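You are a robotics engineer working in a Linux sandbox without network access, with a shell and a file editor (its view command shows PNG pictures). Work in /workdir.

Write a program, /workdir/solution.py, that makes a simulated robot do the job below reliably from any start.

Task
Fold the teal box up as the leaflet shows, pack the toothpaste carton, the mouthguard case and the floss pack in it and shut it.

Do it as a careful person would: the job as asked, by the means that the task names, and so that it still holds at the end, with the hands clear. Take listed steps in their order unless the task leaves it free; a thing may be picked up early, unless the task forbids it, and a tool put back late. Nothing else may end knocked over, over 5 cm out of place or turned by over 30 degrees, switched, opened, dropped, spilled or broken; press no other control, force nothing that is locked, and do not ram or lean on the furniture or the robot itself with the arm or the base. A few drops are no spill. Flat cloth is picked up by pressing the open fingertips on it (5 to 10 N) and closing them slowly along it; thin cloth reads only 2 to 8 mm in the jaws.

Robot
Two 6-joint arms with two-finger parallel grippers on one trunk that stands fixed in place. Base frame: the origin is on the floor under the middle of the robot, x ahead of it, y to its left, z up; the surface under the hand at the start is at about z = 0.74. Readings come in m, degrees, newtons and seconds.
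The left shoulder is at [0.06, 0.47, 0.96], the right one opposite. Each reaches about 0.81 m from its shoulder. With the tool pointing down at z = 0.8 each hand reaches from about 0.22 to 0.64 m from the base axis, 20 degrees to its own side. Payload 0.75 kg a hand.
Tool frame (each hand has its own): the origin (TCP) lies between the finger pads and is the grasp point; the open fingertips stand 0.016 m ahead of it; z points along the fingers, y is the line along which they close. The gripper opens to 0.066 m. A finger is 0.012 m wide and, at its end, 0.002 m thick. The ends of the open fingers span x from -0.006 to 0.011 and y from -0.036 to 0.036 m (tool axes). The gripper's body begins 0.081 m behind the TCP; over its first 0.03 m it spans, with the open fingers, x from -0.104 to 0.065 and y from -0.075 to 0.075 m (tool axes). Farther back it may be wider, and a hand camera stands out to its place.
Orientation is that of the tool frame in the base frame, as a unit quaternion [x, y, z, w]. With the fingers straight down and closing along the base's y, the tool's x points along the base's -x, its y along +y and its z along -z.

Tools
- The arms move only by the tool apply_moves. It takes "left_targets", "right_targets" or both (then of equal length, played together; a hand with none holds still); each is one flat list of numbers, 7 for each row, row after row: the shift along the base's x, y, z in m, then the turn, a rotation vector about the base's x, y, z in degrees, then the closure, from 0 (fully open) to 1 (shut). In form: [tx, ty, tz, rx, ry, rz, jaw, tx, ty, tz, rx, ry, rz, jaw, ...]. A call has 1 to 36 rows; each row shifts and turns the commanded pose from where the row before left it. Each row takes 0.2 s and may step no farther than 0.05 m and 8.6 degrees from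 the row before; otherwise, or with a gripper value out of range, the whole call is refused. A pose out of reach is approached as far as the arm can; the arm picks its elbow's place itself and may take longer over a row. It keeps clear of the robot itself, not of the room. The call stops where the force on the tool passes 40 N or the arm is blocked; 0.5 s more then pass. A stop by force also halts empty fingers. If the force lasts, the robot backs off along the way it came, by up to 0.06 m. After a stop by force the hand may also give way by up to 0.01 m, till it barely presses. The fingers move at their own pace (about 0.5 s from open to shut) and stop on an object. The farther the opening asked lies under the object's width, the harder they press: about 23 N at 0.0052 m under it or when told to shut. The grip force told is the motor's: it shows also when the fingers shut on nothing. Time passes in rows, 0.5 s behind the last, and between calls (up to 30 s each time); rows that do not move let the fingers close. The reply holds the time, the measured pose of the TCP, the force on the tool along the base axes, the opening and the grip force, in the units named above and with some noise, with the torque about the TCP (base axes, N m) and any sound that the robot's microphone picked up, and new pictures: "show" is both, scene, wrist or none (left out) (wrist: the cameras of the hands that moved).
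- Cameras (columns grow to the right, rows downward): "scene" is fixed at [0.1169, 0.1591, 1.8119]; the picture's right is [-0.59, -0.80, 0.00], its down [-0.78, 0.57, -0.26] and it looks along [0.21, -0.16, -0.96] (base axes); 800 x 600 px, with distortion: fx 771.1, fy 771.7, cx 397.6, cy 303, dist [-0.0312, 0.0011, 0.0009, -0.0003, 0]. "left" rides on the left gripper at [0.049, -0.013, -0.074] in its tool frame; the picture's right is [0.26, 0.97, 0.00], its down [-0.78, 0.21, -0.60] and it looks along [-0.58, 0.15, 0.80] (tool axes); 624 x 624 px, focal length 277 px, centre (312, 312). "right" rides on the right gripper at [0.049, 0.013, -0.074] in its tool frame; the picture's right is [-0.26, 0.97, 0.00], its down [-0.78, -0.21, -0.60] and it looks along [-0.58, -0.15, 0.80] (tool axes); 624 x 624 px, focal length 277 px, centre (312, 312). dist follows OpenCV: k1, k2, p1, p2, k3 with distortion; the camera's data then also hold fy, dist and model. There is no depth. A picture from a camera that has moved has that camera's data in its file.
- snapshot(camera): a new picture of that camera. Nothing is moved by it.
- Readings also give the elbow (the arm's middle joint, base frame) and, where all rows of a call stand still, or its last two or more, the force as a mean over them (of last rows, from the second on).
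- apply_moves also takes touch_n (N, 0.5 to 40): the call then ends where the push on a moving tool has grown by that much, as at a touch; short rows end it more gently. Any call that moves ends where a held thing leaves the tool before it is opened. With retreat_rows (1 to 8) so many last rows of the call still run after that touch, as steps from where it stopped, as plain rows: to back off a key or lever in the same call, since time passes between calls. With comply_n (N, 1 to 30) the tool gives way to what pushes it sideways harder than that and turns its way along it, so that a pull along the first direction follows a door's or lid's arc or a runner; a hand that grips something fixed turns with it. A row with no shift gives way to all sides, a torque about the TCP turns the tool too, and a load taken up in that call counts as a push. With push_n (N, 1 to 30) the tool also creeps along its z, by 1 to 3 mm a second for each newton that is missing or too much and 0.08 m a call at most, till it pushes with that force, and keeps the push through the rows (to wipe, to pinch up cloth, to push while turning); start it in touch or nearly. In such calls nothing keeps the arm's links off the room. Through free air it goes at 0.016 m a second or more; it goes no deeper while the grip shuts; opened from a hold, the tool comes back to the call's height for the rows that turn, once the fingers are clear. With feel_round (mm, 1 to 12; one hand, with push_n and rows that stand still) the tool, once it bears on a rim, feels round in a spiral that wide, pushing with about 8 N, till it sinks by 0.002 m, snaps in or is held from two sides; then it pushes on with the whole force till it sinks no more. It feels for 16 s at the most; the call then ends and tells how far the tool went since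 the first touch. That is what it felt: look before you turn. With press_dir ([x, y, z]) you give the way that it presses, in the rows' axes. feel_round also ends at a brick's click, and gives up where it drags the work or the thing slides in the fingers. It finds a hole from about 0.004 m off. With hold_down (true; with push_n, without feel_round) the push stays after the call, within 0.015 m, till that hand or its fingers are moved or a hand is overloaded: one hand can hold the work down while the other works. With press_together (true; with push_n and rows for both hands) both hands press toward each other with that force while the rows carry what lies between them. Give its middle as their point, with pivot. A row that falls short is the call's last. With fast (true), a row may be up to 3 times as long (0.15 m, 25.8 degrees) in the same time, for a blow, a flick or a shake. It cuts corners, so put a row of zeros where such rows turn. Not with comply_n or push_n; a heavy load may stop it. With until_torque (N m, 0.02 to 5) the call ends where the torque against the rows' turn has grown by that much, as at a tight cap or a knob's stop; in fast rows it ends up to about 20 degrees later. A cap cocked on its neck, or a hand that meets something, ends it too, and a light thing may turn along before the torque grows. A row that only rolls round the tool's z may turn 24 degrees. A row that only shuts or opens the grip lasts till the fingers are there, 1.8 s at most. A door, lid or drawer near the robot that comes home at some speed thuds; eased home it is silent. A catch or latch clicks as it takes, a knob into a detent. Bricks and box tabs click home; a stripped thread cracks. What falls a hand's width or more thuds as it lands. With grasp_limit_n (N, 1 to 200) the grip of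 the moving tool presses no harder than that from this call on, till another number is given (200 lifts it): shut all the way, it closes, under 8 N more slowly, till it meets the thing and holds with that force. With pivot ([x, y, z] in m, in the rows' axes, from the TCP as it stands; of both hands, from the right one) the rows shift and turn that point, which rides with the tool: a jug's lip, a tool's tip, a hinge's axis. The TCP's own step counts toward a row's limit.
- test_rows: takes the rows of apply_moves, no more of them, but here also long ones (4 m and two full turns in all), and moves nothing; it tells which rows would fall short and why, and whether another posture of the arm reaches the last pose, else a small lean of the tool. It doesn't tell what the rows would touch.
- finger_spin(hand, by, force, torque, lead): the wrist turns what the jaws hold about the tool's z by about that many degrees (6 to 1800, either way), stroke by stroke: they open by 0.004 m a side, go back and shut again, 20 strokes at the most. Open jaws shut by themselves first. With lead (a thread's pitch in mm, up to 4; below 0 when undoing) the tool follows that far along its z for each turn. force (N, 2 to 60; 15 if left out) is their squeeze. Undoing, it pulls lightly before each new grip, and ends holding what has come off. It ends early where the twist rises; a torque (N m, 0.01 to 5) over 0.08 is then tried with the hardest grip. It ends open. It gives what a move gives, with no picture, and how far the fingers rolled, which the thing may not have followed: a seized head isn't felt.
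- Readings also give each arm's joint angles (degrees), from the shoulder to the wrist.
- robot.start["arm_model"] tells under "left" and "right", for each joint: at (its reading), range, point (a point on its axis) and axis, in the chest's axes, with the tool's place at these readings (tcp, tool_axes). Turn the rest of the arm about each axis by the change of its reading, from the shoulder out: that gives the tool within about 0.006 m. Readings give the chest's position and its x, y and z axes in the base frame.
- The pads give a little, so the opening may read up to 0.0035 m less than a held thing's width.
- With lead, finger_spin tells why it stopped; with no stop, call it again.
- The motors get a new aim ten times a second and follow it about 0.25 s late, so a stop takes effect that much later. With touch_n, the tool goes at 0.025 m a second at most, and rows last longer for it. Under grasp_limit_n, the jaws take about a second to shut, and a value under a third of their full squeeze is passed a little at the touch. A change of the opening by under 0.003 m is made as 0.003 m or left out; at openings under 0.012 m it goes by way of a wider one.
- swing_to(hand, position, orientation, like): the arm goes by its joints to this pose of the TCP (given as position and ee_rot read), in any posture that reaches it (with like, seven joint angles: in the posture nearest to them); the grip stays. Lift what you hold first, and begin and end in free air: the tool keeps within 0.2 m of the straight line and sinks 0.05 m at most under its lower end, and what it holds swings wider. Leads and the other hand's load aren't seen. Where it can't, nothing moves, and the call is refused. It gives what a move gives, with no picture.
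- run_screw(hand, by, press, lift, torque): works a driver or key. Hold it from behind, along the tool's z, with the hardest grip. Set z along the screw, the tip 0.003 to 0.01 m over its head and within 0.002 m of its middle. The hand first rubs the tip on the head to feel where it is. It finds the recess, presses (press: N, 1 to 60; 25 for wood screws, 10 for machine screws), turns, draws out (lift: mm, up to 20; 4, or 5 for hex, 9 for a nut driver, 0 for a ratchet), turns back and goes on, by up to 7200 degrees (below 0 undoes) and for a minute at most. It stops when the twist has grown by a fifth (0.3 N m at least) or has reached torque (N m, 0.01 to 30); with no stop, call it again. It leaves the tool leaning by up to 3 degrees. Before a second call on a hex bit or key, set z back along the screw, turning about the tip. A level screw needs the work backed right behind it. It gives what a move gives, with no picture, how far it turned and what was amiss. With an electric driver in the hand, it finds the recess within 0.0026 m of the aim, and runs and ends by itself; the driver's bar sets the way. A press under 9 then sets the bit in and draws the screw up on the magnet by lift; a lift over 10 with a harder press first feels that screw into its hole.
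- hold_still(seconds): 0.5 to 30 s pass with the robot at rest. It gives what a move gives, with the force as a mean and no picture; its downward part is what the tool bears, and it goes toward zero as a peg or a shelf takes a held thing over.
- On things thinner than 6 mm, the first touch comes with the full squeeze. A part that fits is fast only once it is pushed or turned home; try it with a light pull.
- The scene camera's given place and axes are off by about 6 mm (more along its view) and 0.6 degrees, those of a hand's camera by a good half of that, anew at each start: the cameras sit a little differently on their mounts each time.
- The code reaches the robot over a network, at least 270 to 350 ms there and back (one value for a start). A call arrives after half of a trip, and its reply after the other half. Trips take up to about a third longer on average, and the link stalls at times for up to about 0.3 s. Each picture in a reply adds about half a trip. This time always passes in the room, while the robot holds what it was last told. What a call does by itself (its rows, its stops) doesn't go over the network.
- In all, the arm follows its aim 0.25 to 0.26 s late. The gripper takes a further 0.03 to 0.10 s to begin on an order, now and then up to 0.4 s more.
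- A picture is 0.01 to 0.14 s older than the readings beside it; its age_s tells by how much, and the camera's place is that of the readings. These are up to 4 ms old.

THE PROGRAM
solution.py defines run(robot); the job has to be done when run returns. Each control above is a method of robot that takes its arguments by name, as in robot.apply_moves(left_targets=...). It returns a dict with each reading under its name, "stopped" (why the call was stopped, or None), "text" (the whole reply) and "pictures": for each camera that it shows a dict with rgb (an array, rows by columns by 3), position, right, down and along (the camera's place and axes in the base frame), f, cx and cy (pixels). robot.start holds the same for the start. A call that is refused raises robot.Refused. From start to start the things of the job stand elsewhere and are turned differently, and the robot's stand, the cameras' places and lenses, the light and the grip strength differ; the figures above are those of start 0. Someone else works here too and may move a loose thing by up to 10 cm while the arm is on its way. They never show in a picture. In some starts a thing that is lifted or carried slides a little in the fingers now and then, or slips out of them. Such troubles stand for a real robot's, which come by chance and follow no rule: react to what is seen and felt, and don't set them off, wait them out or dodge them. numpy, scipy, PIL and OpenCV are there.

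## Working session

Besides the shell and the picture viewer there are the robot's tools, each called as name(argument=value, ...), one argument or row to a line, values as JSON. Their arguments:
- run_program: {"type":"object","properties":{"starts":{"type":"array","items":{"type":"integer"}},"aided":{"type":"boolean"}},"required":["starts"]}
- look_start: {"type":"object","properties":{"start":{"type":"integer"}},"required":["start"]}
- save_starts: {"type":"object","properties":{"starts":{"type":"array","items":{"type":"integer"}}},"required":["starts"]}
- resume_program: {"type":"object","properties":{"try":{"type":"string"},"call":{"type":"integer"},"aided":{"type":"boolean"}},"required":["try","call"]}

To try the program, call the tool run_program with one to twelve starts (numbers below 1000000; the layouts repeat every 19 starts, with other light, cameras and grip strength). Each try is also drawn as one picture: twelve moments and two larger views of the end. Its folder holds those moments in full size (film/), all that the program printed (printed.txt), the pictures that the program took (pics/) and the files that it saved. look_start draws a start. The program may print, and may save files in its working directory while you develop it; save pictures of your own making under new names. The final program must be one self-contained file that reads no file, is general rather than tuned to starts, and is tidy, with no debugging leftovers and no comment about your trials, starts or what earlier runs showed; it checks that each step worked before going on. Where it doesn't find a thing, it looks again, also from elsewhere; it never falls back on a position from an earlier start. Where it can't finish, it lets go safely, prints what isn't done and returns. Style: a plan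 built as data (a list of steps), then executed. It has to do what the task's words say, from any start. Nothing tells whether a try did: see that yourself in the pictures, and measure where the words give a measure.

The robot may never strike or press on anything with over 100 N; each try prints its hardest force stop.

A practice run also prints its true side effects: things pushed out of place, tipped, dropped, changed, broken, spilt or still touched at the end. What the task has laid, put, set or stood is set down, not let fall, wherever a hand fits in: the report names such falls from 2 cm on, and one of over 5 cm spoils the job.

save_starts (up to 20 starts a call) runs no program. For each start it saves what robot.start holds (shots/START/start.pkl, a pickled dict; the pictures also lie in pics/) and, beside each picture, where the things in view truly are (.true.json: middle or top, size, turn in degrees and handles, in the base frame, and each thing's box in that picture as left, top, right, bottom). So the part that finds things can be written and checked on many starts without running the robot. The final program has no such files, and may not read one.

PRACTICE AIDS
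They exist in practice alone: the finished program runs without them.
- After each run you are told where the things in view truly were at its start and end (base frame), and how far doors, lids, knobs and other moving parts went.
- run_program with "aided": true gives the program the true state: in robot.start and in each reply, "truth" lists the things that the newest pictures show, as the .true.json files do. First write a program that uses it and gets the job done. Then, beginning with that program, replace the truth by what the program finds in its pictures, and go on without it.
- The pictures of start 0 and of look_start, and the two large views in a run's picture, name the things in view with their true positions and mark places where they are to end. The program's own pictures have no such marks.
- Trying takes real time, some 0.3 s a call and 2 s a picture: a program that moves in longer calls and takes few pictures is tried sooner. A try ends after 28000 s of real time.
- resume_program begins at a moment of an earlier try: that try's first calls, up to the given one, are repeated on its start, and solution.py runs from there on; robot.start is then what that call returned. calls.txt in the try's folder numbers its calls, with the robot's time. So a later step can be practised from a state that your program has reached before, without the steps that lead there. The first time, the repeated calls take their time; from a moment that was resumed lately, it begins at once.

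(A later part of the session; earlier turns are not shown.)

```bash
cd /workdir && wc -l src/*.py && cat src/d_rig.py
```

```text
  127 src/a_head.py
   92 src/b_box.py
  305 src/c_track.py
  117 src/c_work.py
  301 src/d_rig.py
  587 src/e_steps.py
  143 src/e_things.py
   54 src/f_plan.py
 1726 total

# ---------------------------------------------------------------- moving

DEAD_BAND = np.array([0.15, 1.05, 0.37, 0.12, 0.2, 0.1])
SAG = np.array([0, 0.18, 0.03, 0.3, 0.15, 0])
STIFFNESS = np.array([2.8, 2.85, 5.3, 2.2, 4.0, 1.0])
DOWN = axes(-EZ, EY)


@dataclass
class Way:
    """A place for the middle of the fingertips, the tool's axes, the opening (mm) and the push (N) there."""
    position: np.ndarray
    rotation: np.ndarray
    opening: float = None
    push: np.ndarray = field(default_factory=lambda: np.zeros(3))


class Spot:
    """Axes that lie on the table, in which ways are given in mm."""

    def __init__(self, x, y, yaw):
        self.pose = np.array([x, y, yaw])
        self.frame = placed(turn(EZ * yaw), [x, y, TABLE])

    def __call__(self, point, rotation, opening=None, push=(0, 0, 0)):
        yaw = self.frame[:3, :3]
        return Way(apply(self.frame, np.divide(point, 1000)), yaw @ rotation, opening, yaw @ push)

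    def local(self, position):
        return (position - self.frame[:3, 3]) @ self.frame[:3, :3] * 1000


def closure(opening):
    return float(np.clip(1 - opening / OPEN, 0, 1))


def row_between(start, end):
    """The shift and turn from one frame to another, and how many rows they take."""
    row = np.r_[end[:3, 3] - start[:3, 3], turn_between(start[:3, :3], end[:3, :3])]
    return row, max(1, np.linalg.norm(row[:3]) / 0.0495, np.linalg.norm(row[3:]) / 8.5)


class Arm:
    """Turns ways into rows, making up for the joints' friction, sag and reading errors."""

    def __init__(self, hand, tracker, reading):
        self.hand, self.tracker, self.slack, self.rise = hand, tracker, np.zeros(6), 0
        self.read(reading)
        self.settle()
        self.opening = self.width

    def read(self, reading):
        joints = np.array(reading[self.hand + "_joint angles"])[[0, 1, 3, 4, 5, 6]] * JOINT_SIGN[self.hand]
        tool, joint_axes, points = forward(self.hand, joints)
        slopes = np.cross(joint_axes, tool[:3, 3] - points)
        miss = reading[self.hand + "_position"] - tool[:3, 3]
        self.joints = joints + np.degrees(slopes @ np.linalg.solve(slopes.T @ slopes + 0.01 * np.eye(3), miss))
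        self.tracker.arm_moved(self.hand, self.joints)
        self.width = self.tracker.width[self.hand] = reading[self.hand + "_grip_width"] * 1000
        self.squeeze = reading[self.hand + "_finger_force"]
        self.force = np.array(reading[self.hand + "_contact_force"])

    def holds_card(self):
        return 1.2 < self.width < 6

    def command_for(self, joints, push):
        tool, joint_axes, points = forward(self.hand, joints)
        wind_up = np.cross(joint_axes, apply(tool, FINGERTIP) - points) @ push / STIFFNESS
        return forward(self.hand, joints + wind_up + self.slack - SAG * gravity_torques(self.hand, joints))[0]

    def push_for(self, shift):
        """The push on the fingertips that makes the joints give by this much."""
        tool, joint_axes, points = forward(self.hand, self.joints)
        levers = np.cross(joint_axes, apply(tool, FINGERTIP) - points)
        return np.linalg.solve(levers.T @ (levers * np.radians(1 / STIFFNESS)[:, None]), shift)

    def bearable(self, push, most):
        """The push, cut back so that the force which the robot reads, friction included, stays under most."""
        tool, joint_axes, points = forward(self.hand, self.goal)
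        slopes = np.hstack([np.cross(joint_axes, tool[:3, 3] - points), joint_axes])
        friction = np.linalg.lstsq(slopes, STIFFNESS * self.slack, rcond=0.02)[0][:3]
        return next((part * push for part in np.linspace(1, 0.45, 12)
                     if np.linalg.norm(part * push + friction) <= most), 0.45 * push)

    def settle(self):
        """Take the arm's present place as the one that its command stands for."""
        self.goal, self.push, self.rise = self.joints, np.zeros(3), 0
        self.command = self.command_for(self.goal, self.push)

    def slacken(self):
        """The robot has dropped its push, so the command is the one that just holds the arm where it is."""
        self.command = forward(self.hand, self.joints - SAG * gravity_torques(self.hand, self.joints))[0]

    def hold(self):
        """A plan that stays at the goal with the push that is wanted there."""
        return [(self.command_for(self.goal, self.push), self.opening)]

    def way_at(self, joints):
        tool = self.tracker.tool(self.hand, joints)
        return Way(apply(tool, FINGERTIP) - self.rise * EZ, tool[:3, :3])

    def here(self):
        return self.way_at(self.joints)

    def joints_for(self, way, near):
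        error, shift = self.tracker.x[JOINTS[self.hand]], self.tracker.x[SHIFT[self.hand]]
        tool = placed(way.rotation, way.position + self.rise * EZ - way.rotation @ FINGERTIP - shift)
        return inverse(self.hand, tool, near + error) - error

    def posture(self, way):
        """The joint angles for a way with the forearm and the hand least rolled."""
        return self.joints_for(way, np.array([0, 0, 90, 0, 60, 0.0]))

    def plan(self, ways, step, degrees, most):
        """The commanded frames and openings, one for each row, that lead through the ways."""
        frames, openings, start = [self.command], [self.opening], self.way_at(self.goal)
        for way in ways:
            push, opening = self.push, self.opening
            widening = 0 if way.opening is None else way.opening - opening
            shift, swing = way.position - start.position, turn_between(start.rotation, way.rotation)
            count = int(np.ceil(max(1, np.linalg.norm(shift) * 1000 / step, np.linalg.norm(swing) / degrees,
                                    abs(widening) / step, np.linalg.norm(way.push - push) / 7) - 1e-6))
            for part in np.arange(1, count + 1) / count:
                between = Way(start.position + shift * part, turn(swing * part) @ start.rotation)
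                joints = self.joints_for(between, self.goal)
                self.slack = np.clip(self.slack + 10 * (joints - self.goal), -DEAD_BAND, DEAD_BAND)
                self.goal, self.opening = joints, opening + widening * part
                self.push = self.bearable(push + (way.push - push) * part, most)
                command = self.command_for(joints, self.push)
                repeats = int(np.ceil(row_between(frames[-1], command)[1]))
                frames += [command] * repeats
                openings += [self.opening] * repeats
            start = way
        # The fingers follow their orders a row sooner than the arm does.
        return list(zip(frames[1:] + frames[-1:] * int(openings[-1] != openings[-2]), openings))

    def rows(self, plan):
        rows = []
        for command, opening in plan:
            row, lengths = row_between(self.command, command)
            self.command = nudged(self.command, row / lengths)
            rows += [*map(float, np.round(row / lengths, 7)), closure(opening)]
        return rows


class Rig:
    """The robot with its cameras."""

    BERTHS = {"left": [(0.27, 0.55), (0.12, 0.2), (0.2, 0.92)], "right": [(0.27, -0.5), (0.12, -0.2), (0.2, -0.92)]}

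    def __init__(self, robot):
        self.robot, self.tracker = robot, Tracker()
        self.arms = {hand: Arm(hand, self.tracker, robot.start) for hand in HANDS}
        self.parked = self.choose_berths(Picture("scene", robot.start["pictures"]["scene"]))
        self.reply, self.seen, self.places = robot.start, None, {}
        self.clicks, self.attempt, self.stops = 0, 0, 0

    def choose_berths(self, picture):
        """The ways at which the arms hide least of the table from the scene camera."""
        box, things = (cuboid(range(220, 521, 20), range(*ys, 20), (760,)) for ys in ((-180, 420), (-520, -200)))

        def hidden(ways):
            self.tracker.joints = {hand: self.arms[hand].posture(way) for hand, way in ways.items()}
            shares = [self.tracker.hidden(picture, picture.frame[:3, 3], area).mean() for area in (box, things)]
            return round(10 * shares[0] + shares[1])

        left, right = ([Way(np.array([x, y, TABLE + 0.29]), axes(-EZ, np.sign(y) * EX)) for x, y in self.BERTHS[hand]]
                       for hand in HANDS)
        best = min(({"left": one, "right": other} for one in left for other in right), key=hidden)
        self.tracker.joints = {hand: arm.joints for hand, arm in self.arms.items()}
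        return best

    def call(self, control, **arguments):
        self.reply = getattr(self.robot, control)(**arguments)
        self.clicks += str(self.reply.get("heard")).count("click")
        if "left_position" in self.reply:
            for arm in self.arms.values():
                arm.read(self.reply)
        return self.reply

    def play(self, plans, holding=False, **options):
        """Send each hand's planned rows. Raises Trouble if they are stopped, unless only card has slipped."""
        done = 0
        while part := range(done, min(max(map(len, plans.values())), done + 36)):
            targets = {hand + "_targets": self.arms[hand].rows([plan[min(i, len(plan) - 1)] for i in part])
                       for hand, plan in plans.items()}
            stopped = self.call("apply_moves", **targets, **options)["stopped"]
            done, options = part.stop, {}
            if stopped and "left the tool" in stopped and not holding:
                row = re.search(r"row (\d+)", stopped)
                done = part[int(row[1]) - 1 if row else -1]
                for hand, arm in self.arms.items():
                    arm.slacken()
                    plans.setdefault(hand, arm.hold())
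            elif stopped:
                self.stops += 1
                for arm in self.arms.values():
                    arm.slack = np.zeros(6)
                    arm.settle()
                raise Trouble(stopped)
            elif any(float(metres) > 0.006 or float(angle) > 8 for metres, angle in
                     re.findall(r"short by ([\d.]+) m and ([\d.]+) degrees", self.reply["text"])):
                for hand in plans:
                    self.arms[hand].settle()
                raise Trouble("a place is out of reach")

    def move(self, step=40, degrees=7.5, pressing=False, holding=False, most=None, options=None, **ways):
        """Lead one or both hands through their ways."""
        most = most or max(26, 32 - 2 * self.stops)
        self.play({hand: self.arms[hand].plan(ways[hand], step, degrees, most) for hand in ways}, holding, **(options or {}))
        if not pressing:
            for hand in ways:
                self.arms[hand].settle()

    def press(self, within=0.025, **ways):
        """Bear down with each way's push, finding the true height of what lies under the fingers by feel."""
        for _ in range(5):
            self.move(step=4, pressing=True, **{hand: [way] for hand, way in ways.items()})
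            misses = {hand: self.arms[hand].here().position[2] - way.position[2] for hand, way in ways.items()}
            note(self, "press " + " ".join(f"{m*1000:.1f}/{self.arms[h].force[2]:.0f}" for h, m in misses.items()))
            if max(map(abs, misses.values())) < 0.0015:
                return
            if any(abs(self.arms[hand].rise + miss) > within for hand, miss in misses.items()):
                break
            for hand, miss in misses.items():
                self.arms[hand].rise += miss
        raise Trouble("the card is not under the fingers")

    def lead(self, hand, way, most=12):
        """Go to a way against the card's spring, pushing as much harder as it takes."""
        arm = self.arms[hand]
        push = arm.push
        for _ in range(3):
            self.move(step=10, degrees=5, pressing=True, **{hand: [Way(way.position, way.rotation, way.opening, push)]})
            lag = way.position - arm.here().position
            if np.linalg.norm(lag) < 0.004:
                return
            push = push + 0.7 * arm.push_for(lag)
            push = push * min(1, most / np.linalg.norm(push))

    def bear(self, hand):
        """Push on where the hand is, as hard as the robot's force limit lets it."""
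        arm = self.arms[hand]
        way = arm.way_at(arm.goal)
        for _ in range(4):
            spare = 36.5 - np.linalg.norm(arm.force)
            if spare < 2.5:
                return
            way.push = arm.push + unit(arm.push) * 0.75 * min(spare, 12)
            try:
                self.move(pressing=True, most=np.inf, **{hand: [way]})
            except Trouble:
                return

    def follow(self, steps, **manner):
        """Like move, for a list of steps that each give a way for every moving hand."""
        self.move(**{hand: [step[hand] for step in steps] for hand in steps[0]}, **manner)

    def grip(self, hand, opening, limit=200):
        """Move the fingers alone."""
        self.arms[hand].opening = opening
        self.play({hand: [(self.arms[hand].command, opening)]}, grasp_limit_n=limit)

    def wait(self, seconds):
        self.call("hold_still", seconds=seconds)

    def picture(self, camera):
        return Picture(camera, self.call("snapshot", camera=camera)["pictures"][camera])

    def look(self, camera):
        self.seen = self.picture(camera)
        return self.tracker.update(self.seen)

    def check(self, camera):
        """Look, and make sure that the box is where it was. On later attempts the scene camera's word will do."""
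        if not self.look(camera) and not (self.attempt and self.look("scene")):
            raise Trouble("the box is not where it was")

    def box(self):
        return Spot(*self.tracker.x[POSE])

    def travel(self, **ways):
        """Go to a way over the top of everything on the table."""
        routes = {}
        for hand, way in ways.items():
            here = self.arms[hand].here()
            height = max(TABLE + 0.12, (self.tracker.rim()[:, 2].max() + 0.04) * (hand == "left"))
            up, over = (np.r_[w.position[:2], max(w.position[2], height)] for w in (here, way))
            routes[hand] = [Way(up, here.rotation), Way(over, way.rotation, way.opening), way]
            roll = self.arms[hand].posture(way)[5] - self.arms[hand].joints[5]
            if np.linalg.norm(turn_between(here.rotation, way.rotation)) > 140 or abs(roll) > 170:
                routes[hand].insert(1, Way((up + over) / 2, DOWN))
        self.move(**routes)

    def park(self, *hands):
        """Clear the scene camera's view."""
        away = {hand: self.parked[hand] for hand in hands
                if np.linalg.norm(self.arms[hand].here().position - self.parked[hand].position) > 0.03}
        if away:
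            self.travel(**away)
```

```bash
cd /workdir && cat src/e_steps.py
```

```text
# ---------------------------------------------------------------- the steps

def lean(x, y):
    """The fingers' direction when the hand leans by these angles toward X and toward Y."""
    return unit([-sin(x) / cos(x), -sin(y) / cos(y), -1])


def find_box(rig, turns=range(-45, 46, 3)):
    """Take a clear look at the box from above, searching the table if it isn't where it was."""
    rig.park(*HANDS)
    if rig.look("scene") < 0.7:
        rig.tracker.search(rig.seen, turns)
        if not rig.tracker.update(rig.seen):
            raise Trouble("the box is not in sight")


def judge(rig, name, low=0, high=120):
    """The angle of a crease in the last picture."""
    angles = np.arange(low, high + 1, 2.0)
    scores = rig.tracker.scan(rig.seen, name, angles)
    angle = np.median(angles[scores > scores.max() - 3])
    rig.tracker.expect(name, angle, 9)
    note(rig, f"judged {name} {angle} {rig.seen.camera}")
    return angle


def get_ready(rig):
    for hand in HANDS:
        picture = Picture(hand, rig.robot.start["pictures"][hand])
        rig.tracker.mount[hand] = fit_mount(picture, rig.arms[hand].width)[0]
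    rig.park(*HANDS)
    rig.tracker.x[POSE] = 0.35, 0.15, 0
    rig.tracker.search(rig.picture("scene"), range(-180, 180, 3))
    find_box(rig)


# Where along the box each hand presses to slide it, how far it leans toward Y, and how its fingers close.
ON_BLANK = {"left": (160, 10, EX), "right": (-155, -30, -EX)}
ON_TRAY = {"left": (190, 10, EY), "right": (0, -14, EY)}


def slide_box(rig, goal):
    """Press a fingertip of each hand on the card and draw the box to its place."""
    spots = ON_TRAY if rig.tracker.angle("front wall") > 45 else ON_BLANK
    for leeway in np.linspace(1, 1.6, 6):
        start, miss = rig.box(), goal - rig.box().pose
        if np.hypot(*miss[:2]) < 0.012 * leeway and abs(miss[2]) < 4 * leeway:
            return
        points = {hand: (np.clip(1000 * (0.3 - start((0, y, 0), DOWN).position[0]), 0, 55), y) for hand, (y, *_) in spots.items()}
        left, right = (start((*points[hand], 0), DOWN).position for hand in HANDS)
        outward = {"left": np.interp(np.hypot(*(left - SHOULDER["left"])[:2]), (0.28, 0.36), (14, 0)), "right": -8}
        tools = {hand: axes(lean(outward[hand], slant), closing) for hand, (_, slant, closing) in spots.items()}
        if np.linalg.norm((right - 0.216 * tools["right"][:, 2] - SHOULDER["right"])[:2]) > 0.555:
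            points, miss = {"left": points["left"]}, np.array([min(miss[0], 0), 0.6 * miss[1], 0])

        def place(hand, part, height=0):
            return Spot(*(start.pose + part * miss))((*points[hand], height), DOWN).position

        def ways(part, height, press=0, drag=0):
            return {hand: Way(place(hand, part, height), tools[hand], 0,
                              drag * unit(place(hand, 1) - place(hand, 0)) - press * EZ) for hand in points}

        rig.travel(**ways(0, 65))
        rig.check("left")
        rig.follow([ways(0, 12)], step=15)
        rig.press(**ways(0, 4, 6))
        rig.follow([ways(part, 4, 6, 2) for part in np.linspace(0, 1, int(2 + np.abs(miss * [120, 120, 0.6]).max()))]
                   + [ways(1, 4), ways(1, 30)], step=15)
        rig.tracker.x[POSE] += miss
        rig.tracker.may_have_slid(15)
        find_box(rig)
    raise Trouble("the box does not slide to its place")


@dataclass
class Flap:
    """A panel that lies flat, and how to take it: at a point of its crease, from which it reaches outward."""
    name: str
    hand: str
    point: tuple
    outward: tuple
    width: float
    closing: int
    heel: float = 13


def rest_after(angle):
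    """The angle to which a crease springs back."""
    return max(0, 0.63 * (angle - 10))


class Folder:
    """A hand astride a crease: its inner fingertip pins the card down, its outer one works the panel."""

    def __init__(self, rig, flap):
        self.rig, self.flap, self.arm = rig, flap, rig.arms[flap.hand]
        self.outward, self.point = np.array([*flap.outward, 0.0]), np.array([*flap.point, 0.0])
        self.wide, self.rest = min(OPEN, flap.width + flap.heel), rig.tracker.angle(flap.name)
        self.home = rig.box().pose

    def way(self, behind, tilt, gap, press=0, up=0, opening=None):
        """The inner fingertip so far behind the crease, and the outer one a gap from it, raised by the tilt."""
        across = cos(tilt) * self.outward + sin(tilt) * EZ
        tool = axes(sin(tilt) * self.outward - cos(tilt) * EZ, self.flap.closing * across)
        heel = self.point - (behind + 2.5) * self.outward + (max(3, -gap * sin(tilt)) + up) * EZ
        return self.rig.box()(heel + (2.5 + gap / 2) * across, tool, opening or gap, -press * EZ)

    def go(self, *ways, **manner):
        self.rig.move(**{self.flap.hand: ways}, pressing=True, **manner)

    def anchor(self, behind):
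        """Correct the box's place by the inner fingertip, which is known to be so far behind the crease."""
        box, here = self.rig.box(), self.arm.here()
        heel = here.position - self.flap.closing * here.rotation[:, 1] * (self.arm.width / 2 + 2.5) / 1000
        miss = (box.local(heel) - self.point) @ self.outward + behind + 2.5
        self.rig.tracker.x[:2] += (box.frame[:3, :3] @ self.outward)[:2] * miss / 1000

    def sight(self):
        """Come down over the panel and look at it on the way."""
        hand = self.flap.hand
        self.rig.travel(**{hand: self.way(8, -5, self.wide, up=105)})
        self.rig.check(hand)
        self.rig.move(**{hand: [self.way(8, -5, self.wide, up=25 + self.flap.width * sin(self.rest))]}, step=20)
        self.rig.look(hand)
        if self.rig.tracker.doubt(self.flap.name) > 8:
            self.rest = judge(self.rig, self.flap.name)

    def undo_creep(self):
        if np.hypot(*(self.rig.box().pose - self.home)[:2]) > 0.018:
            note(self.rig, "crept")
            find_box(self.rig)
            slide_box(self.rig, self.home)
            self.sight()

    def let_go(self, behind, tilt):
        """Open up, see where the card has slid to, and stand astride the panel again."""
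        gap = min(OPEN, self.arm.width + 3)
        self.rig.grip(self.flap.hand, gap)
        self.go(self.way(behind, tilt, gap, up=6), self.way(behind, tilt, max(gap, 45), up=6), step=12)
        self.rig.tracker.expect(self.flap.name, self.rest, 12)
        self.rig.tracker.may_have_slid(12)
        self.rig.look("scene")
        self.go(self.way(4, tilt, OPEN, up=6), self.way(4, 0, OPEN, up=6), step=12)
        note(self.rig, f"rest {self.rest:.0f}")

    def stroke(self):
        """Pinch the panel by its edge and tip it up for as long as the pinch holds."""
        self.undo_creep()
        self.rig.tracker.expect(self.flap.name, self.rest, 12)
        start, wide, length = self.rest, self.wide, self.flap.width * cos(self.rest)
        behind, low, level = wide - length, -np.degrees(5.5 / wide), -np.degrees(2.1 / wide)
        clear = min(behind - 5, wide - self.flap.width - 3)
        self.go(self.way(clear, low, OPEN, up=5), self.way(clear, low, wide, up=3), self.way(clear, low, wide),
                self.way(clear, low, wide, 4), self.way(behind + 4, low, wide, 4), step=6)
        self.anchor(behind)
        self.go(self.way(behind + 2, level, wide, 4))
        pin = 20 if start < 2 else 17
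        self.go(self.way(behind + 2, level, wide, pin))
        narrowest = length - 10 - start / 5
        self.rig.grip(self.flap.hand, narrowest, 8)
        gap = self.arm.width + 1.5
        behind = gap - length
        self.anchor(behind)
        line = f"w {self.arm.width:.1f} P{-self.arm.push[2]:.0f}"
        for tilt in (2, 8, 11, 14, 17, 24, 33, 42):
            self.go(self.way(behind + 5 + tilt / 8, tilt, gap, pin - tilt / 12, opening=narrowest), degrees=1.5 if tilt < 20 else 3)
            line += f" {tilt}:{self.arm.width:.0f}/{self.arm.squeeze:.0f}"
            if self.arm.squeeze < 2.5:
                break
            self.rest = max(self.rest, rest_after(start + 1.2 * tilt + 2 - 0.7 * (gap - self.arm.width - 3)))
        self.rig.wait(0.5)
        note(self.rig, line)
        self.let_go(behind + 5 + tilt / 8 + (self.arm.width - gap) / 2, tilt)

    def pin(self, behind):
        self.undo_creep()
        self.rig.tracker.expect(self.flap.name, 75, 15)
        self.go(self.way(behind, 3, OPEN, up=4), step=12)
        self.rig.press(**{self.flap.hand: self.way(behind, 3, OPEN, 8)})

    def unpin(self, behind, tilt):
        """Give the crease a moment to set, and let the panel spring back."""
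        self.rig.wait(1)
        gap = self.arm.width + 3
        self.go(self.way(behind, tilt, gap, 8, opening=self.arm.opening))
        self.rig.grip(self.flap.hand, gap)
        self.go(self.way(behind, tilt, gap, 8), self.way(behind, tilt / 2, 40, 10), self.way(behind, 0, OPEN, 6),
                self.way(behind, 0, OPEN, up=5), step=8)
        self.arm.settle()
        self.rest = 70
        self.rig.tracker.may_have_slid(15)

    def sweep(self, bend, behind=8):
        """Draw the panel upright with the outer finger and bend it on. Returns whether it came along."""
        self.pin(behind)
        line = "sweep"
        for gap in (44, 26, 7, 0, 7):
            self.go(self.way(behind, 0, gap, 15, opening=self.arm.opening), degrees=5)
            self.rig.grip(self.flap.hand, gap, 14 if gap else 8)
            line += f" {self.arm.width:.0f}/{self.arm.squeeze:.0f}"
            if not 1.5 < self.arm.width < max(gap + 8, 30):
                note(self.rig, line + " NO")
                self.rest = 30
                self.let_go(behind + (self.arm.width - gap) / 2, 0)
                self.sight()
                return False
        self.go(self.way(behind, bend, gap, 15), degrees=5)
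        note(self.rig, line + f" {self.arm.width:.0f}/{self.arm.squeeze:.0f}")
        self.unpin(behind, bend)
        return True

    def stand_up(self, bend):
        """Stroke the panel until it is steep enough to be swept upright."""
        for count in range(1, 13):
            ripe = self.rest >= 18 or count % 4 == 0
            if self.rest < 40:
                self.stroke()
            if ripe and self.sweep(bend):
                return
        raise Trouble(f"the {self.flap.name} does not lift")

    def bend_over(self, behind):
        """Lay the raised panel over until it is nearly flat on the card behind its crease."""
        self.pin(behind)
        line = "over"
        for tilt, gap, press in ((15, OPEN, 15), (20, 45, 15), (35, 30, 15), (42, 18, 13), (42, 5, 12)):
            self.go(self.way(behind, tilt, gap, press), step=4, degrees=4, options={"grasp_limit_n": 14})
            line += f" {self.arm.width:.0f}/{self.arm.squeeze:.0f}/P{-self.arm.push[2]:.0f}"
        bent = 6.5 < self.arm.width < 16 and self.arm.squeeze > 6
        note(self.rig, line)
        self.unpin(behind, tilt)
        if not bent:
            raise Trouble(f"the {self.flap.name} does not bend over")


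def fold_up(rig, flap, rest, behind=None):
    """Raise a flat panel and bend it so far over that it springs back to its rest."""
    folder = Folder(rig, flap)
    folder.sight()
    if folder.rest < 55:
        folder.stand_up(46 if behind else 18)
    if behind:
        rig.look("scene")
        folder.bend_over(behind)
    for ear in (name for name in NAMES if PANELS[name][0] == flap.name):
        rig.tracker.expect(ear, -4, 5)
    rig.tracker.expect(flap.name, rest, 4)
    find_box(rig)


FAR_SIDE = Flap("far side", "left", (86.5, 35), (1, 0), 53, 1)
NEAR_SIDE = Flap("near side", "left", (-86.5, 35), (-1, 0), 53, -1)


def hold_down(rig, hand, point, tool, press=10):
    """Pin the card with shut fingers until let_up."""
    box = rig.box()
    rig.travel(**{hand: box((*point, 70), tool, 0)})
    rig.look(hand)
    box = rig.box()
    rig.move(step=15, **{hand: [box((*point, 12), tool, 0)]})
    rig.press(**{hand: box((*point, 4), tool, 0, -press * EZ)})


def let_up(rig, hand):
    here = rig.arms[hand].here()
    rig.move(step=15, **{hand: [here, Way(here.position + 0.03 * EZ, here.rotation)]})


def turn_ear(rig, hand, name, goal):
    """Take the ear between the fingers from above and turn it about its crease."""
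    tracker, index = rig.tracker, NAMES.index(name)
    sx, sy = np.sign(PANELS[name][3][0])

    def way(angle, up=0, opening=None):
        x = tracker.x.copy()
        x[2 + index], x[2 + PARENT[index]] = angle, np.interp(angle, (50, 110), (81, 88))
        frame = tracker.frames(x)[index]
        tool = frame[:3, :3] @ axes(-sx * EX, -sy * EZ)
        return Way(apply(frame, np.array([sx * 120, sy * 120, 0]) / 1000) + up * EZ / 1000, tool, opening)

    rig.travel(**{hand: way(max(0, tracker.angle(name)), 90, 50)})
    rig.look(hand)
    start = max(0, judge(rig, name, -10, 100) if tracker.doubt(name) > 8 else tracker.angle(name))
    rig.move(**{hand: [way(start, 31)]})
    rig.check(hand)
    tracker.expect(name, 45, 12)
    rig.move(step=15, pressing=True, **{hand: [way(start, 31, 36), way(start)]})
    rig.grip(hand, 0, 20)
    if rig.arms[hand].holds_card():
        rig.move(step=12, pressing=True, **{hand: [way(angle) for angle in np.linspace(start, goal, 20)]})
    if not rig.arms[hand].holds_card():
        raise Trouble(f"the {name} is not between the fingers")
    rig.wait(2)
    rig.move(step=12, pressing=True, **{hand: [way(angle) for angle in np.linspace(goal, 90, 8)]})
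    rig.grip(hand, 24)
    rig.move(step=20, **{hand: [way(90, 45)]})
    note(rig, "let go")
    tracker.expect(name, 88, 4)
    tracker.expect(PANELS[name][0], 84, 4)
    tracker.may_have_slid(5)


def fold_ears(rig, end, bend):
    """Bend the two ears of one end so far in that they spring back square."""
    hand, holder, point = ("right", "left", (0, 200)) if end == "front" else ("left", "right", (0, -165))
    hold_down(rig, holder, point, axes(lean(0, 20 * np.sign(point[1])), EY))
    for name in (f"far {end} ear", f"near {end} ear"):
        if rig.tracker.doubt(name) > 8 or rig.tracker.angle(name) < 70:
            turn_ear(rig, hand, name, bend)
    let_up(rig, holder)
    find_box(rig)


INNER_WALL = Flap("inner wall", "right", (0, -136.4), (0, -1), 50.3, -1, heel=11)


def lift_inner_wall(rig):
    """Stroke the inner wall until a finger fits under it."""
    folder = Folder(rig, INNER_WALL)
    if folder.rest < 30:
        folder.sight()
        for _ in range(8):
            start = folder.rest
            folder.stroke()
            if start >= 20 or folder.rest >= 32:
                break
        rig.tracker.expect("inner wall", 35, 12)
        rig.park("right")


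def astride_front(rig, y, z, gap, slant):
    """The right hand at the front wall, its inner fingertip at y and z."""
    across = np.array([0, cos(slant), sin(slant)])
    return rig.box()(np.array([ROLL_X, y, z]) - across * gap / 2, axes(lean(0, -slant), across), gap)


def on_floor(rig, y, z, press=0):
    return rig.box()((0, y, z), axes(lean(0, 40), EY), 0, -press * EZ)


def roll_front_wall(rig):
    """Scoop the wall up with one finger and draw its inner part down over the ears with the other."""
    arm, rolled_before = rig.arms["right"], rig.tracker.angle("wall top") > 20
    start, *path = (FROM_ABOVE if rolled_before else FROM_BELOW) + ROLL_IN
    hold_down(rig, "left", (0, 42), axes(lean(0, 40), EY), 14)
    rig.travel(right=astride_front(rig, start[0], start[1] + 50, *start[2:]))
    rig.check("right")
    rig.move(step=12, right=[astride_front(rig, *start)])
    rig.grip("right", start[2], 15)
    rig.tracker.expect("front wall", 50, 12)
    for place in path:
        way = astride_front(rig, *place)
        rig.lead("right", way, 10)
        if place in ROLL_IN:
            rig.tracker.expect("wall top", 30, 12)
        note(rig, f"{place} w={arm.width:.0f}/{arm.squeeze:.0f} lag={(1000*(way.position-arm.here().position)[1:]).round()} P={arm.push[1:].round()} F={arm.force.round()}")
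    rig.move(step=15, left=[rig.arms["left"].here(), on_floor(rig, 100, 75)])
    rig.grip("right", 0)
    note(rig, f"squeezed w={arm.width:.1f} f={arm.squeeze}")
    if not 7.7 < arm.width < 31:
        rig.tracker.expect("wall top", 5, 12)
        rig.tracker.expect("inner wall", 35 if arm.width > 4.5 else 3, 12)
        raise Trouble("the inner wall is not rolled in")
    rig.grip("right", 12)
    for name, angle in (("front wall", 90), ("wall top", 57), ("inner wall", 120), ("near side", 88), ("far side", 88),
                        ("near front ear", 90), ("far front ear", 90)):
        rig.tracker.expect(name, angle, 2)
    rig.tracker.may_have_slid(5)


def leave_front_wall(rig):
    """Draw the right hand out of a wall that springs open, with the box pinned so that it doesn't come along."""
    for name in ("front wall", "wall top", "inner wall"):
        rig.tracker.expect(name, min(rig.tracker.angle(name), 50), 12)
    _, y, z = rig.box().local(rig.arms["right"].here().position)
    if y > -95 and z < 65:
        if rig.box().local(rig.arms["left"].here().position)[2] > 20:
            let_up(rig, "left")
            rig.travel(left=on_floor(rig, 42, 70))
        rig.move(step=15, left=[on_floor(rig, 42, 12)])
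        rig.press(left=on_floor(rig, 42, 4, 10))
        rig.move(step=10, degrees=5, right=[astride_front(rig, *place) for place in ROLL_OUT if place[1] > z])
        let_up(rig, "left")


def click_tabs(rig):
    """Press on the top of the rolled wall while the right hand lines its tabs up with their slots."""
    def way(z, press=0, y=-70.5):
        return rig.box()((-62, y, z), axes(lean(-20, 15), EX), 0, -press * EZ)

    def press_down():
        rig.move(pressing=True, left=[way(56, 13)])
        rig.bear("left")

    clicks = rig.clicks
    rig.travel(left=way(120, y=30))
    for z in (110, 78):
        rig.move(step=20, left=[way(z)])
        rig.look("left")
    rig.move(step=6, left=[way(64)])
    rig.press(left=way(59, 6))
    press_down()
    for squeeze in (14, 8, 20, 14):
        note(rig, f"pressed {rig.arms['left'].push} {rig.arms['left'].force}".replace("pressed", "bore"))
        if rig.clicks > clicks:
            break
        rig.move(pressing=True, left=[way(57, 5)])
        rig.grip("right", 0, squeeze)
        note(rig, f"squeezed {rig.arms['right'].width:.1f}")
        press_down()
        rig.grip("right", 13)
        rig.bear("left")
        rig.wait(1)
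    let_up(rig, "left")
    rig.move(left=[way(120, y=30)])
    if rig.clicks == clicks:
        raise Trouble("the tabs do not click in")
    rig.grip("right", 50)
    rig.move(step=20, right=[astride_front(rig, -48, 75, 50, 0)])
    for name in NAMES[1:3] + ["near front ear", "far front ear", "front wall", "wall top", "inner wall"]:
        rig.tracker.expect(name, 90, 0.7)
    rig.tracker.may_have_slid(8)


def lock_front_wall(rig):
    if rig.tracker.angle("wall top") < 80:
        lift_inner_wall(rig)
        try:
            roll_front_wall(rig)
            click_tabs(rig)
        except Trouble:
            leave_front_wall(rig)
            raise
    find_box(rig)


FLAP = Flap("flap", "left", (0, 273.1), (0, 1), 45.5, 1)
FAR_WING = Flap("far wing", "left", (82.2, 198), (1, 0), 45.2, 1)
NEAR_WING = Flap("near wing", "left", (-82.2, 198), (-1, 0), 45.2, -1)


def on_lid(rig, name, point, back, lid, flap=55):
    """Where a point of the lid, a wing or the flap is in the box's axes at these angles of their creases."""
    x = rig.tracker.x.copy()
    x[[2 + NAMES.index(crease) for crease in ("back wall", "lid", "flap")]] = back, lid, flap
    return rig.box().local(apply(rig.tracker.frames(x)[NAMES.index(name)], np.divide(point, 1000)))


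def raise_back_wall(rig):
    """Lift the lid by a wing until the back wall stands."""
    def way(back, lid, up=0, opening=None):
        point = on_lid(rig, "near wing", (-110, 189, 0), back, lid)
        return rig.box()(point + up * EZ, axes(lean(0, 8 - 0.46 * (back + lid)), -EX), opening)

    hold_down(rig, "right", (50, 5), axes(lean(0, -20), EY))
    rig.travel(left=way(0, 0, 75, 40))
    rig.look("left")
    rig.move(step=20, left=[way(0, 0, 32)])
    rig.look("left")
    rig.move(step=15, pressing=True, left=[way(0, 0)])
    rig.grip("left", 0, 12)
    if not rig.arms["left"].holds_card():
        raise Trouble("the wing is not between the fingers")
    rig.tracker.expect("back wall", 30, 12)
    rig.tracker.expect("lid", 0, 12)
    for angles in ((15, 3), (35, 6), (55, 6), (68, 6), (78, 5), (60, 4), (42, 2)):
        rig.move(step=15, pressing=True, left=[way(*angles)])
        note(rig, f"{angles} w={rig.arms['left'].width:.1f}")
    if not rig.arms["left"].holds_card():
        raise Trouble("the wing has slipped out")
    rig.grip("left", 24)
    note(rig, "opened")
    here = rig.arms["left"].here()
    rig.move(step=20, left=[Way(here.position - 0.06 * here.rotation[:, 2], here.rotation)])
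    let_up(rig, "right")
    find_box(rig)


def push_box(rig, y):
    """Push the open box over to where the left hand can reach its front."""
    def way(spot, gap):
        return spot((0, -82 - gap, 20), axes(lean(0, -35), -EX), OPEN)

    find_box(rig)
    start, end = rig.box(), Spot(rig.box().pose[0], y, 0)
    if start.pose[1] < y - 0.02:
        rig.travel(right=way(start, 35))
        rig.move(step=10, right=[way(start, 0), way(end, 0), way(end, 35)])
        rig.tracker.x[POSE] = end.pose
        rig.tracker.may_have_slid(15)
        find_box(rig)
    if rig.box().pose[1] < y - 0.02:
        raise Trouble("the box does not slide to its place")


def shut_lid(rig):
    def pin(y, z, press=0):
        tool = turn(EZ * 20) @ axes(lean(0, -61), EY)
        return rig.box()((25, y, z) - 9 * tool[:, 1], tool, 18, -press * EZ)

    def on_top(back, lid, reach, slant, aside=1, gap=0, press=0):
        away = np.interp(slant, (-5, 25), (20, 0))
        tool = turn(-EX * slant) @ turn(-EY * away) @ DOWN
        point = on_lid(rig, "lid", (25 - 50 * aside, 129.6 + reach, -2 - 5 * sin(away)), back, lid)
        return rig.box()(point - tool[:, 1] * gap / 2, tool, gap, -press * EZ)

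    def tuck(lid, flap, depth):
        reach = np.interp(flap, (48, 100), (106, 95))
        span = (on_lid(rig, "flap", (0, 273.1 + depth, -1.5), 87, lid, flap) - on_lid(rig, "lid", (0, 129.6 + reach, -2), 87, lid))
        way = on_top(87, lid, reach, np.degrees(np.arctan2(span[2], -span[1])), 1, min(OPEN, np.linalg.norm(span)))
        way.push = 2 * EY
        return way

    def push(way):
        rig.move(step=10, degrees=5, pressing=True, left=[way])
        lag = (way.position - rig.arms["left"].here().position) * 1000
        note(rig, f"lid lag={lag.round()} w={rig.arms['left'].width:.0f}/{way.opening:.0f}")
        if np.linalg.norm(lag) > 16:
            raise Trouble("the lid jams")
        gone.append(way)

    rig.travel(left=rig.box()((-25, -20, 120), turn(-EY * 20) @ DOWN, 0))
    rig.check("left")
    gone = [on_top(20, 0, 122, 52, 0)]
    rig.travel(left=Way(gone[0].position + [0, 0.07, 0.02], gone[0].rotation, 0), right=pin(-130, 90))
    rig.look("right")
    rig.move(step=15, right=[pin(-80, 70)])
    rig.look("right")
    for name, angle in (("back wall", 45), ("lid", 40), ("flap", 60)):
        rig.tracker.expect(name, angle, 12)
    try:
        rig.move(step=8, right=[pin(-72, 62)])
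        rig.press(right=pin(-72, 56, 12))
        rig.move(left=gone)
        for place in ((45, 8, 122, 52), (62, 18, 122, 50), (75, 16, 70, 50), (85, 16, 35, 50), (92, 20, 30, 48),
                      (92, 32, 35, 45), (91, 45, 42, 42), (90, 55, 50, 40)):
            push(on_top(*place, aside=0))
        push(on_top(88, 56, 104, 40, gap=OPEN))
        for place in ((57, 48, 29), (58, 75, 29), (60, 98, 29), (63, 110, 29), (69, 113, 28), (75, 112, 26), (81, 110, 22)):
            push(tuck(*place))
        push(on_top(87, 82, 95, 15, gap=OPEN))
        push(on_top(87, 86, 100, 15, gap=30))
    except Trouble:
        rig.move(step=12, degrees=5, left=gone[::-1])
        raise
    finally:
        rig.move(step=15, right=[pin(-72, 57), pin(-84, 68), pin(-130, 90)])
    push(on_top(87, 92, 105, 10))
    push(on_top(87, 93, 105, 10, press=3))
    let_up(rig, "left")
    rig.wait(3)
    rig.tracker.may_have_slid(6)
    rig.look("right")
    rig.tracker.expect("back wall", 87, 12)
    angles = np.arange(68, 100, 2)
    lid = angles[rig.tracker.scan(rig.seen, "lid", angles).argmax()]
    find_box(rig)
    strip = rig.box()(cuboid(range(-60, 61, 5), (-58, -52, -46), (57,)) * 1000, DOWN).position
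    covered = sample(rig.seen.teal, rig.seen.project(rig.tracker.camera(rig.seen), strip)).mean()
    note(rig, f"shut? lid {lid} covered {covered:.2f}")
    if lid < 85 or covered < 0.8:
        rig.tracker.expect("back wall", 45, 12)
        raise Trouble("the lid does not stay shut")


ROLL_X = 50
FROM_BELOW = [(-205, 7, 0, 45), (-174, 8, 0, 45), (-160, 22, 0, 45), (-148, 45, 10, 45), (-125, 68, 30, 45),
              (-100, 82, 48, 45), (-76, 91, 56, 45), (-54, 85, 56, 45), (-44, 71, 50, 30)]
FROM_ABOVE = [(-100, 88, 62, 45), (-68, 86, 62, 45), (-39, 86, 62, 45)]
ROLL_IN = [(-43, 56, 44, 20), (-44, 43, 39, 10), (-47, 33, 34, 0), (-53, 25, 27, 0), (-58, 17, 21, 0)]
ROLL_OUT = [(-47, 33, 34, 0), (-44, 56, 43, 20), (-39, 86, 62, 45), (-68, 86, 62, 45), (-100, 100, 62, 45), (-100, 140, 62, 45)]


def back_off(rig):
    """Take the load off the hands, loosen their hold and draw them back."""
    for hand, arm in rig.arms.items():
        here = arm.here()
        if here.position[2] < TABLE + 0.11:
            try:
                rig.move(**{hand: [here]})
                rig.grip(hand, min(OPEN, arm.width + 35) if arm.width > 1.5 else 0)
                rig.move(step=12, **{hand: [Way(here.position - 0.07 * here.rotation[:, 2], here.rotation)]})
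            except Trouble:
                arm.settle()
    rig.tracker.may_have_slid(15)
```

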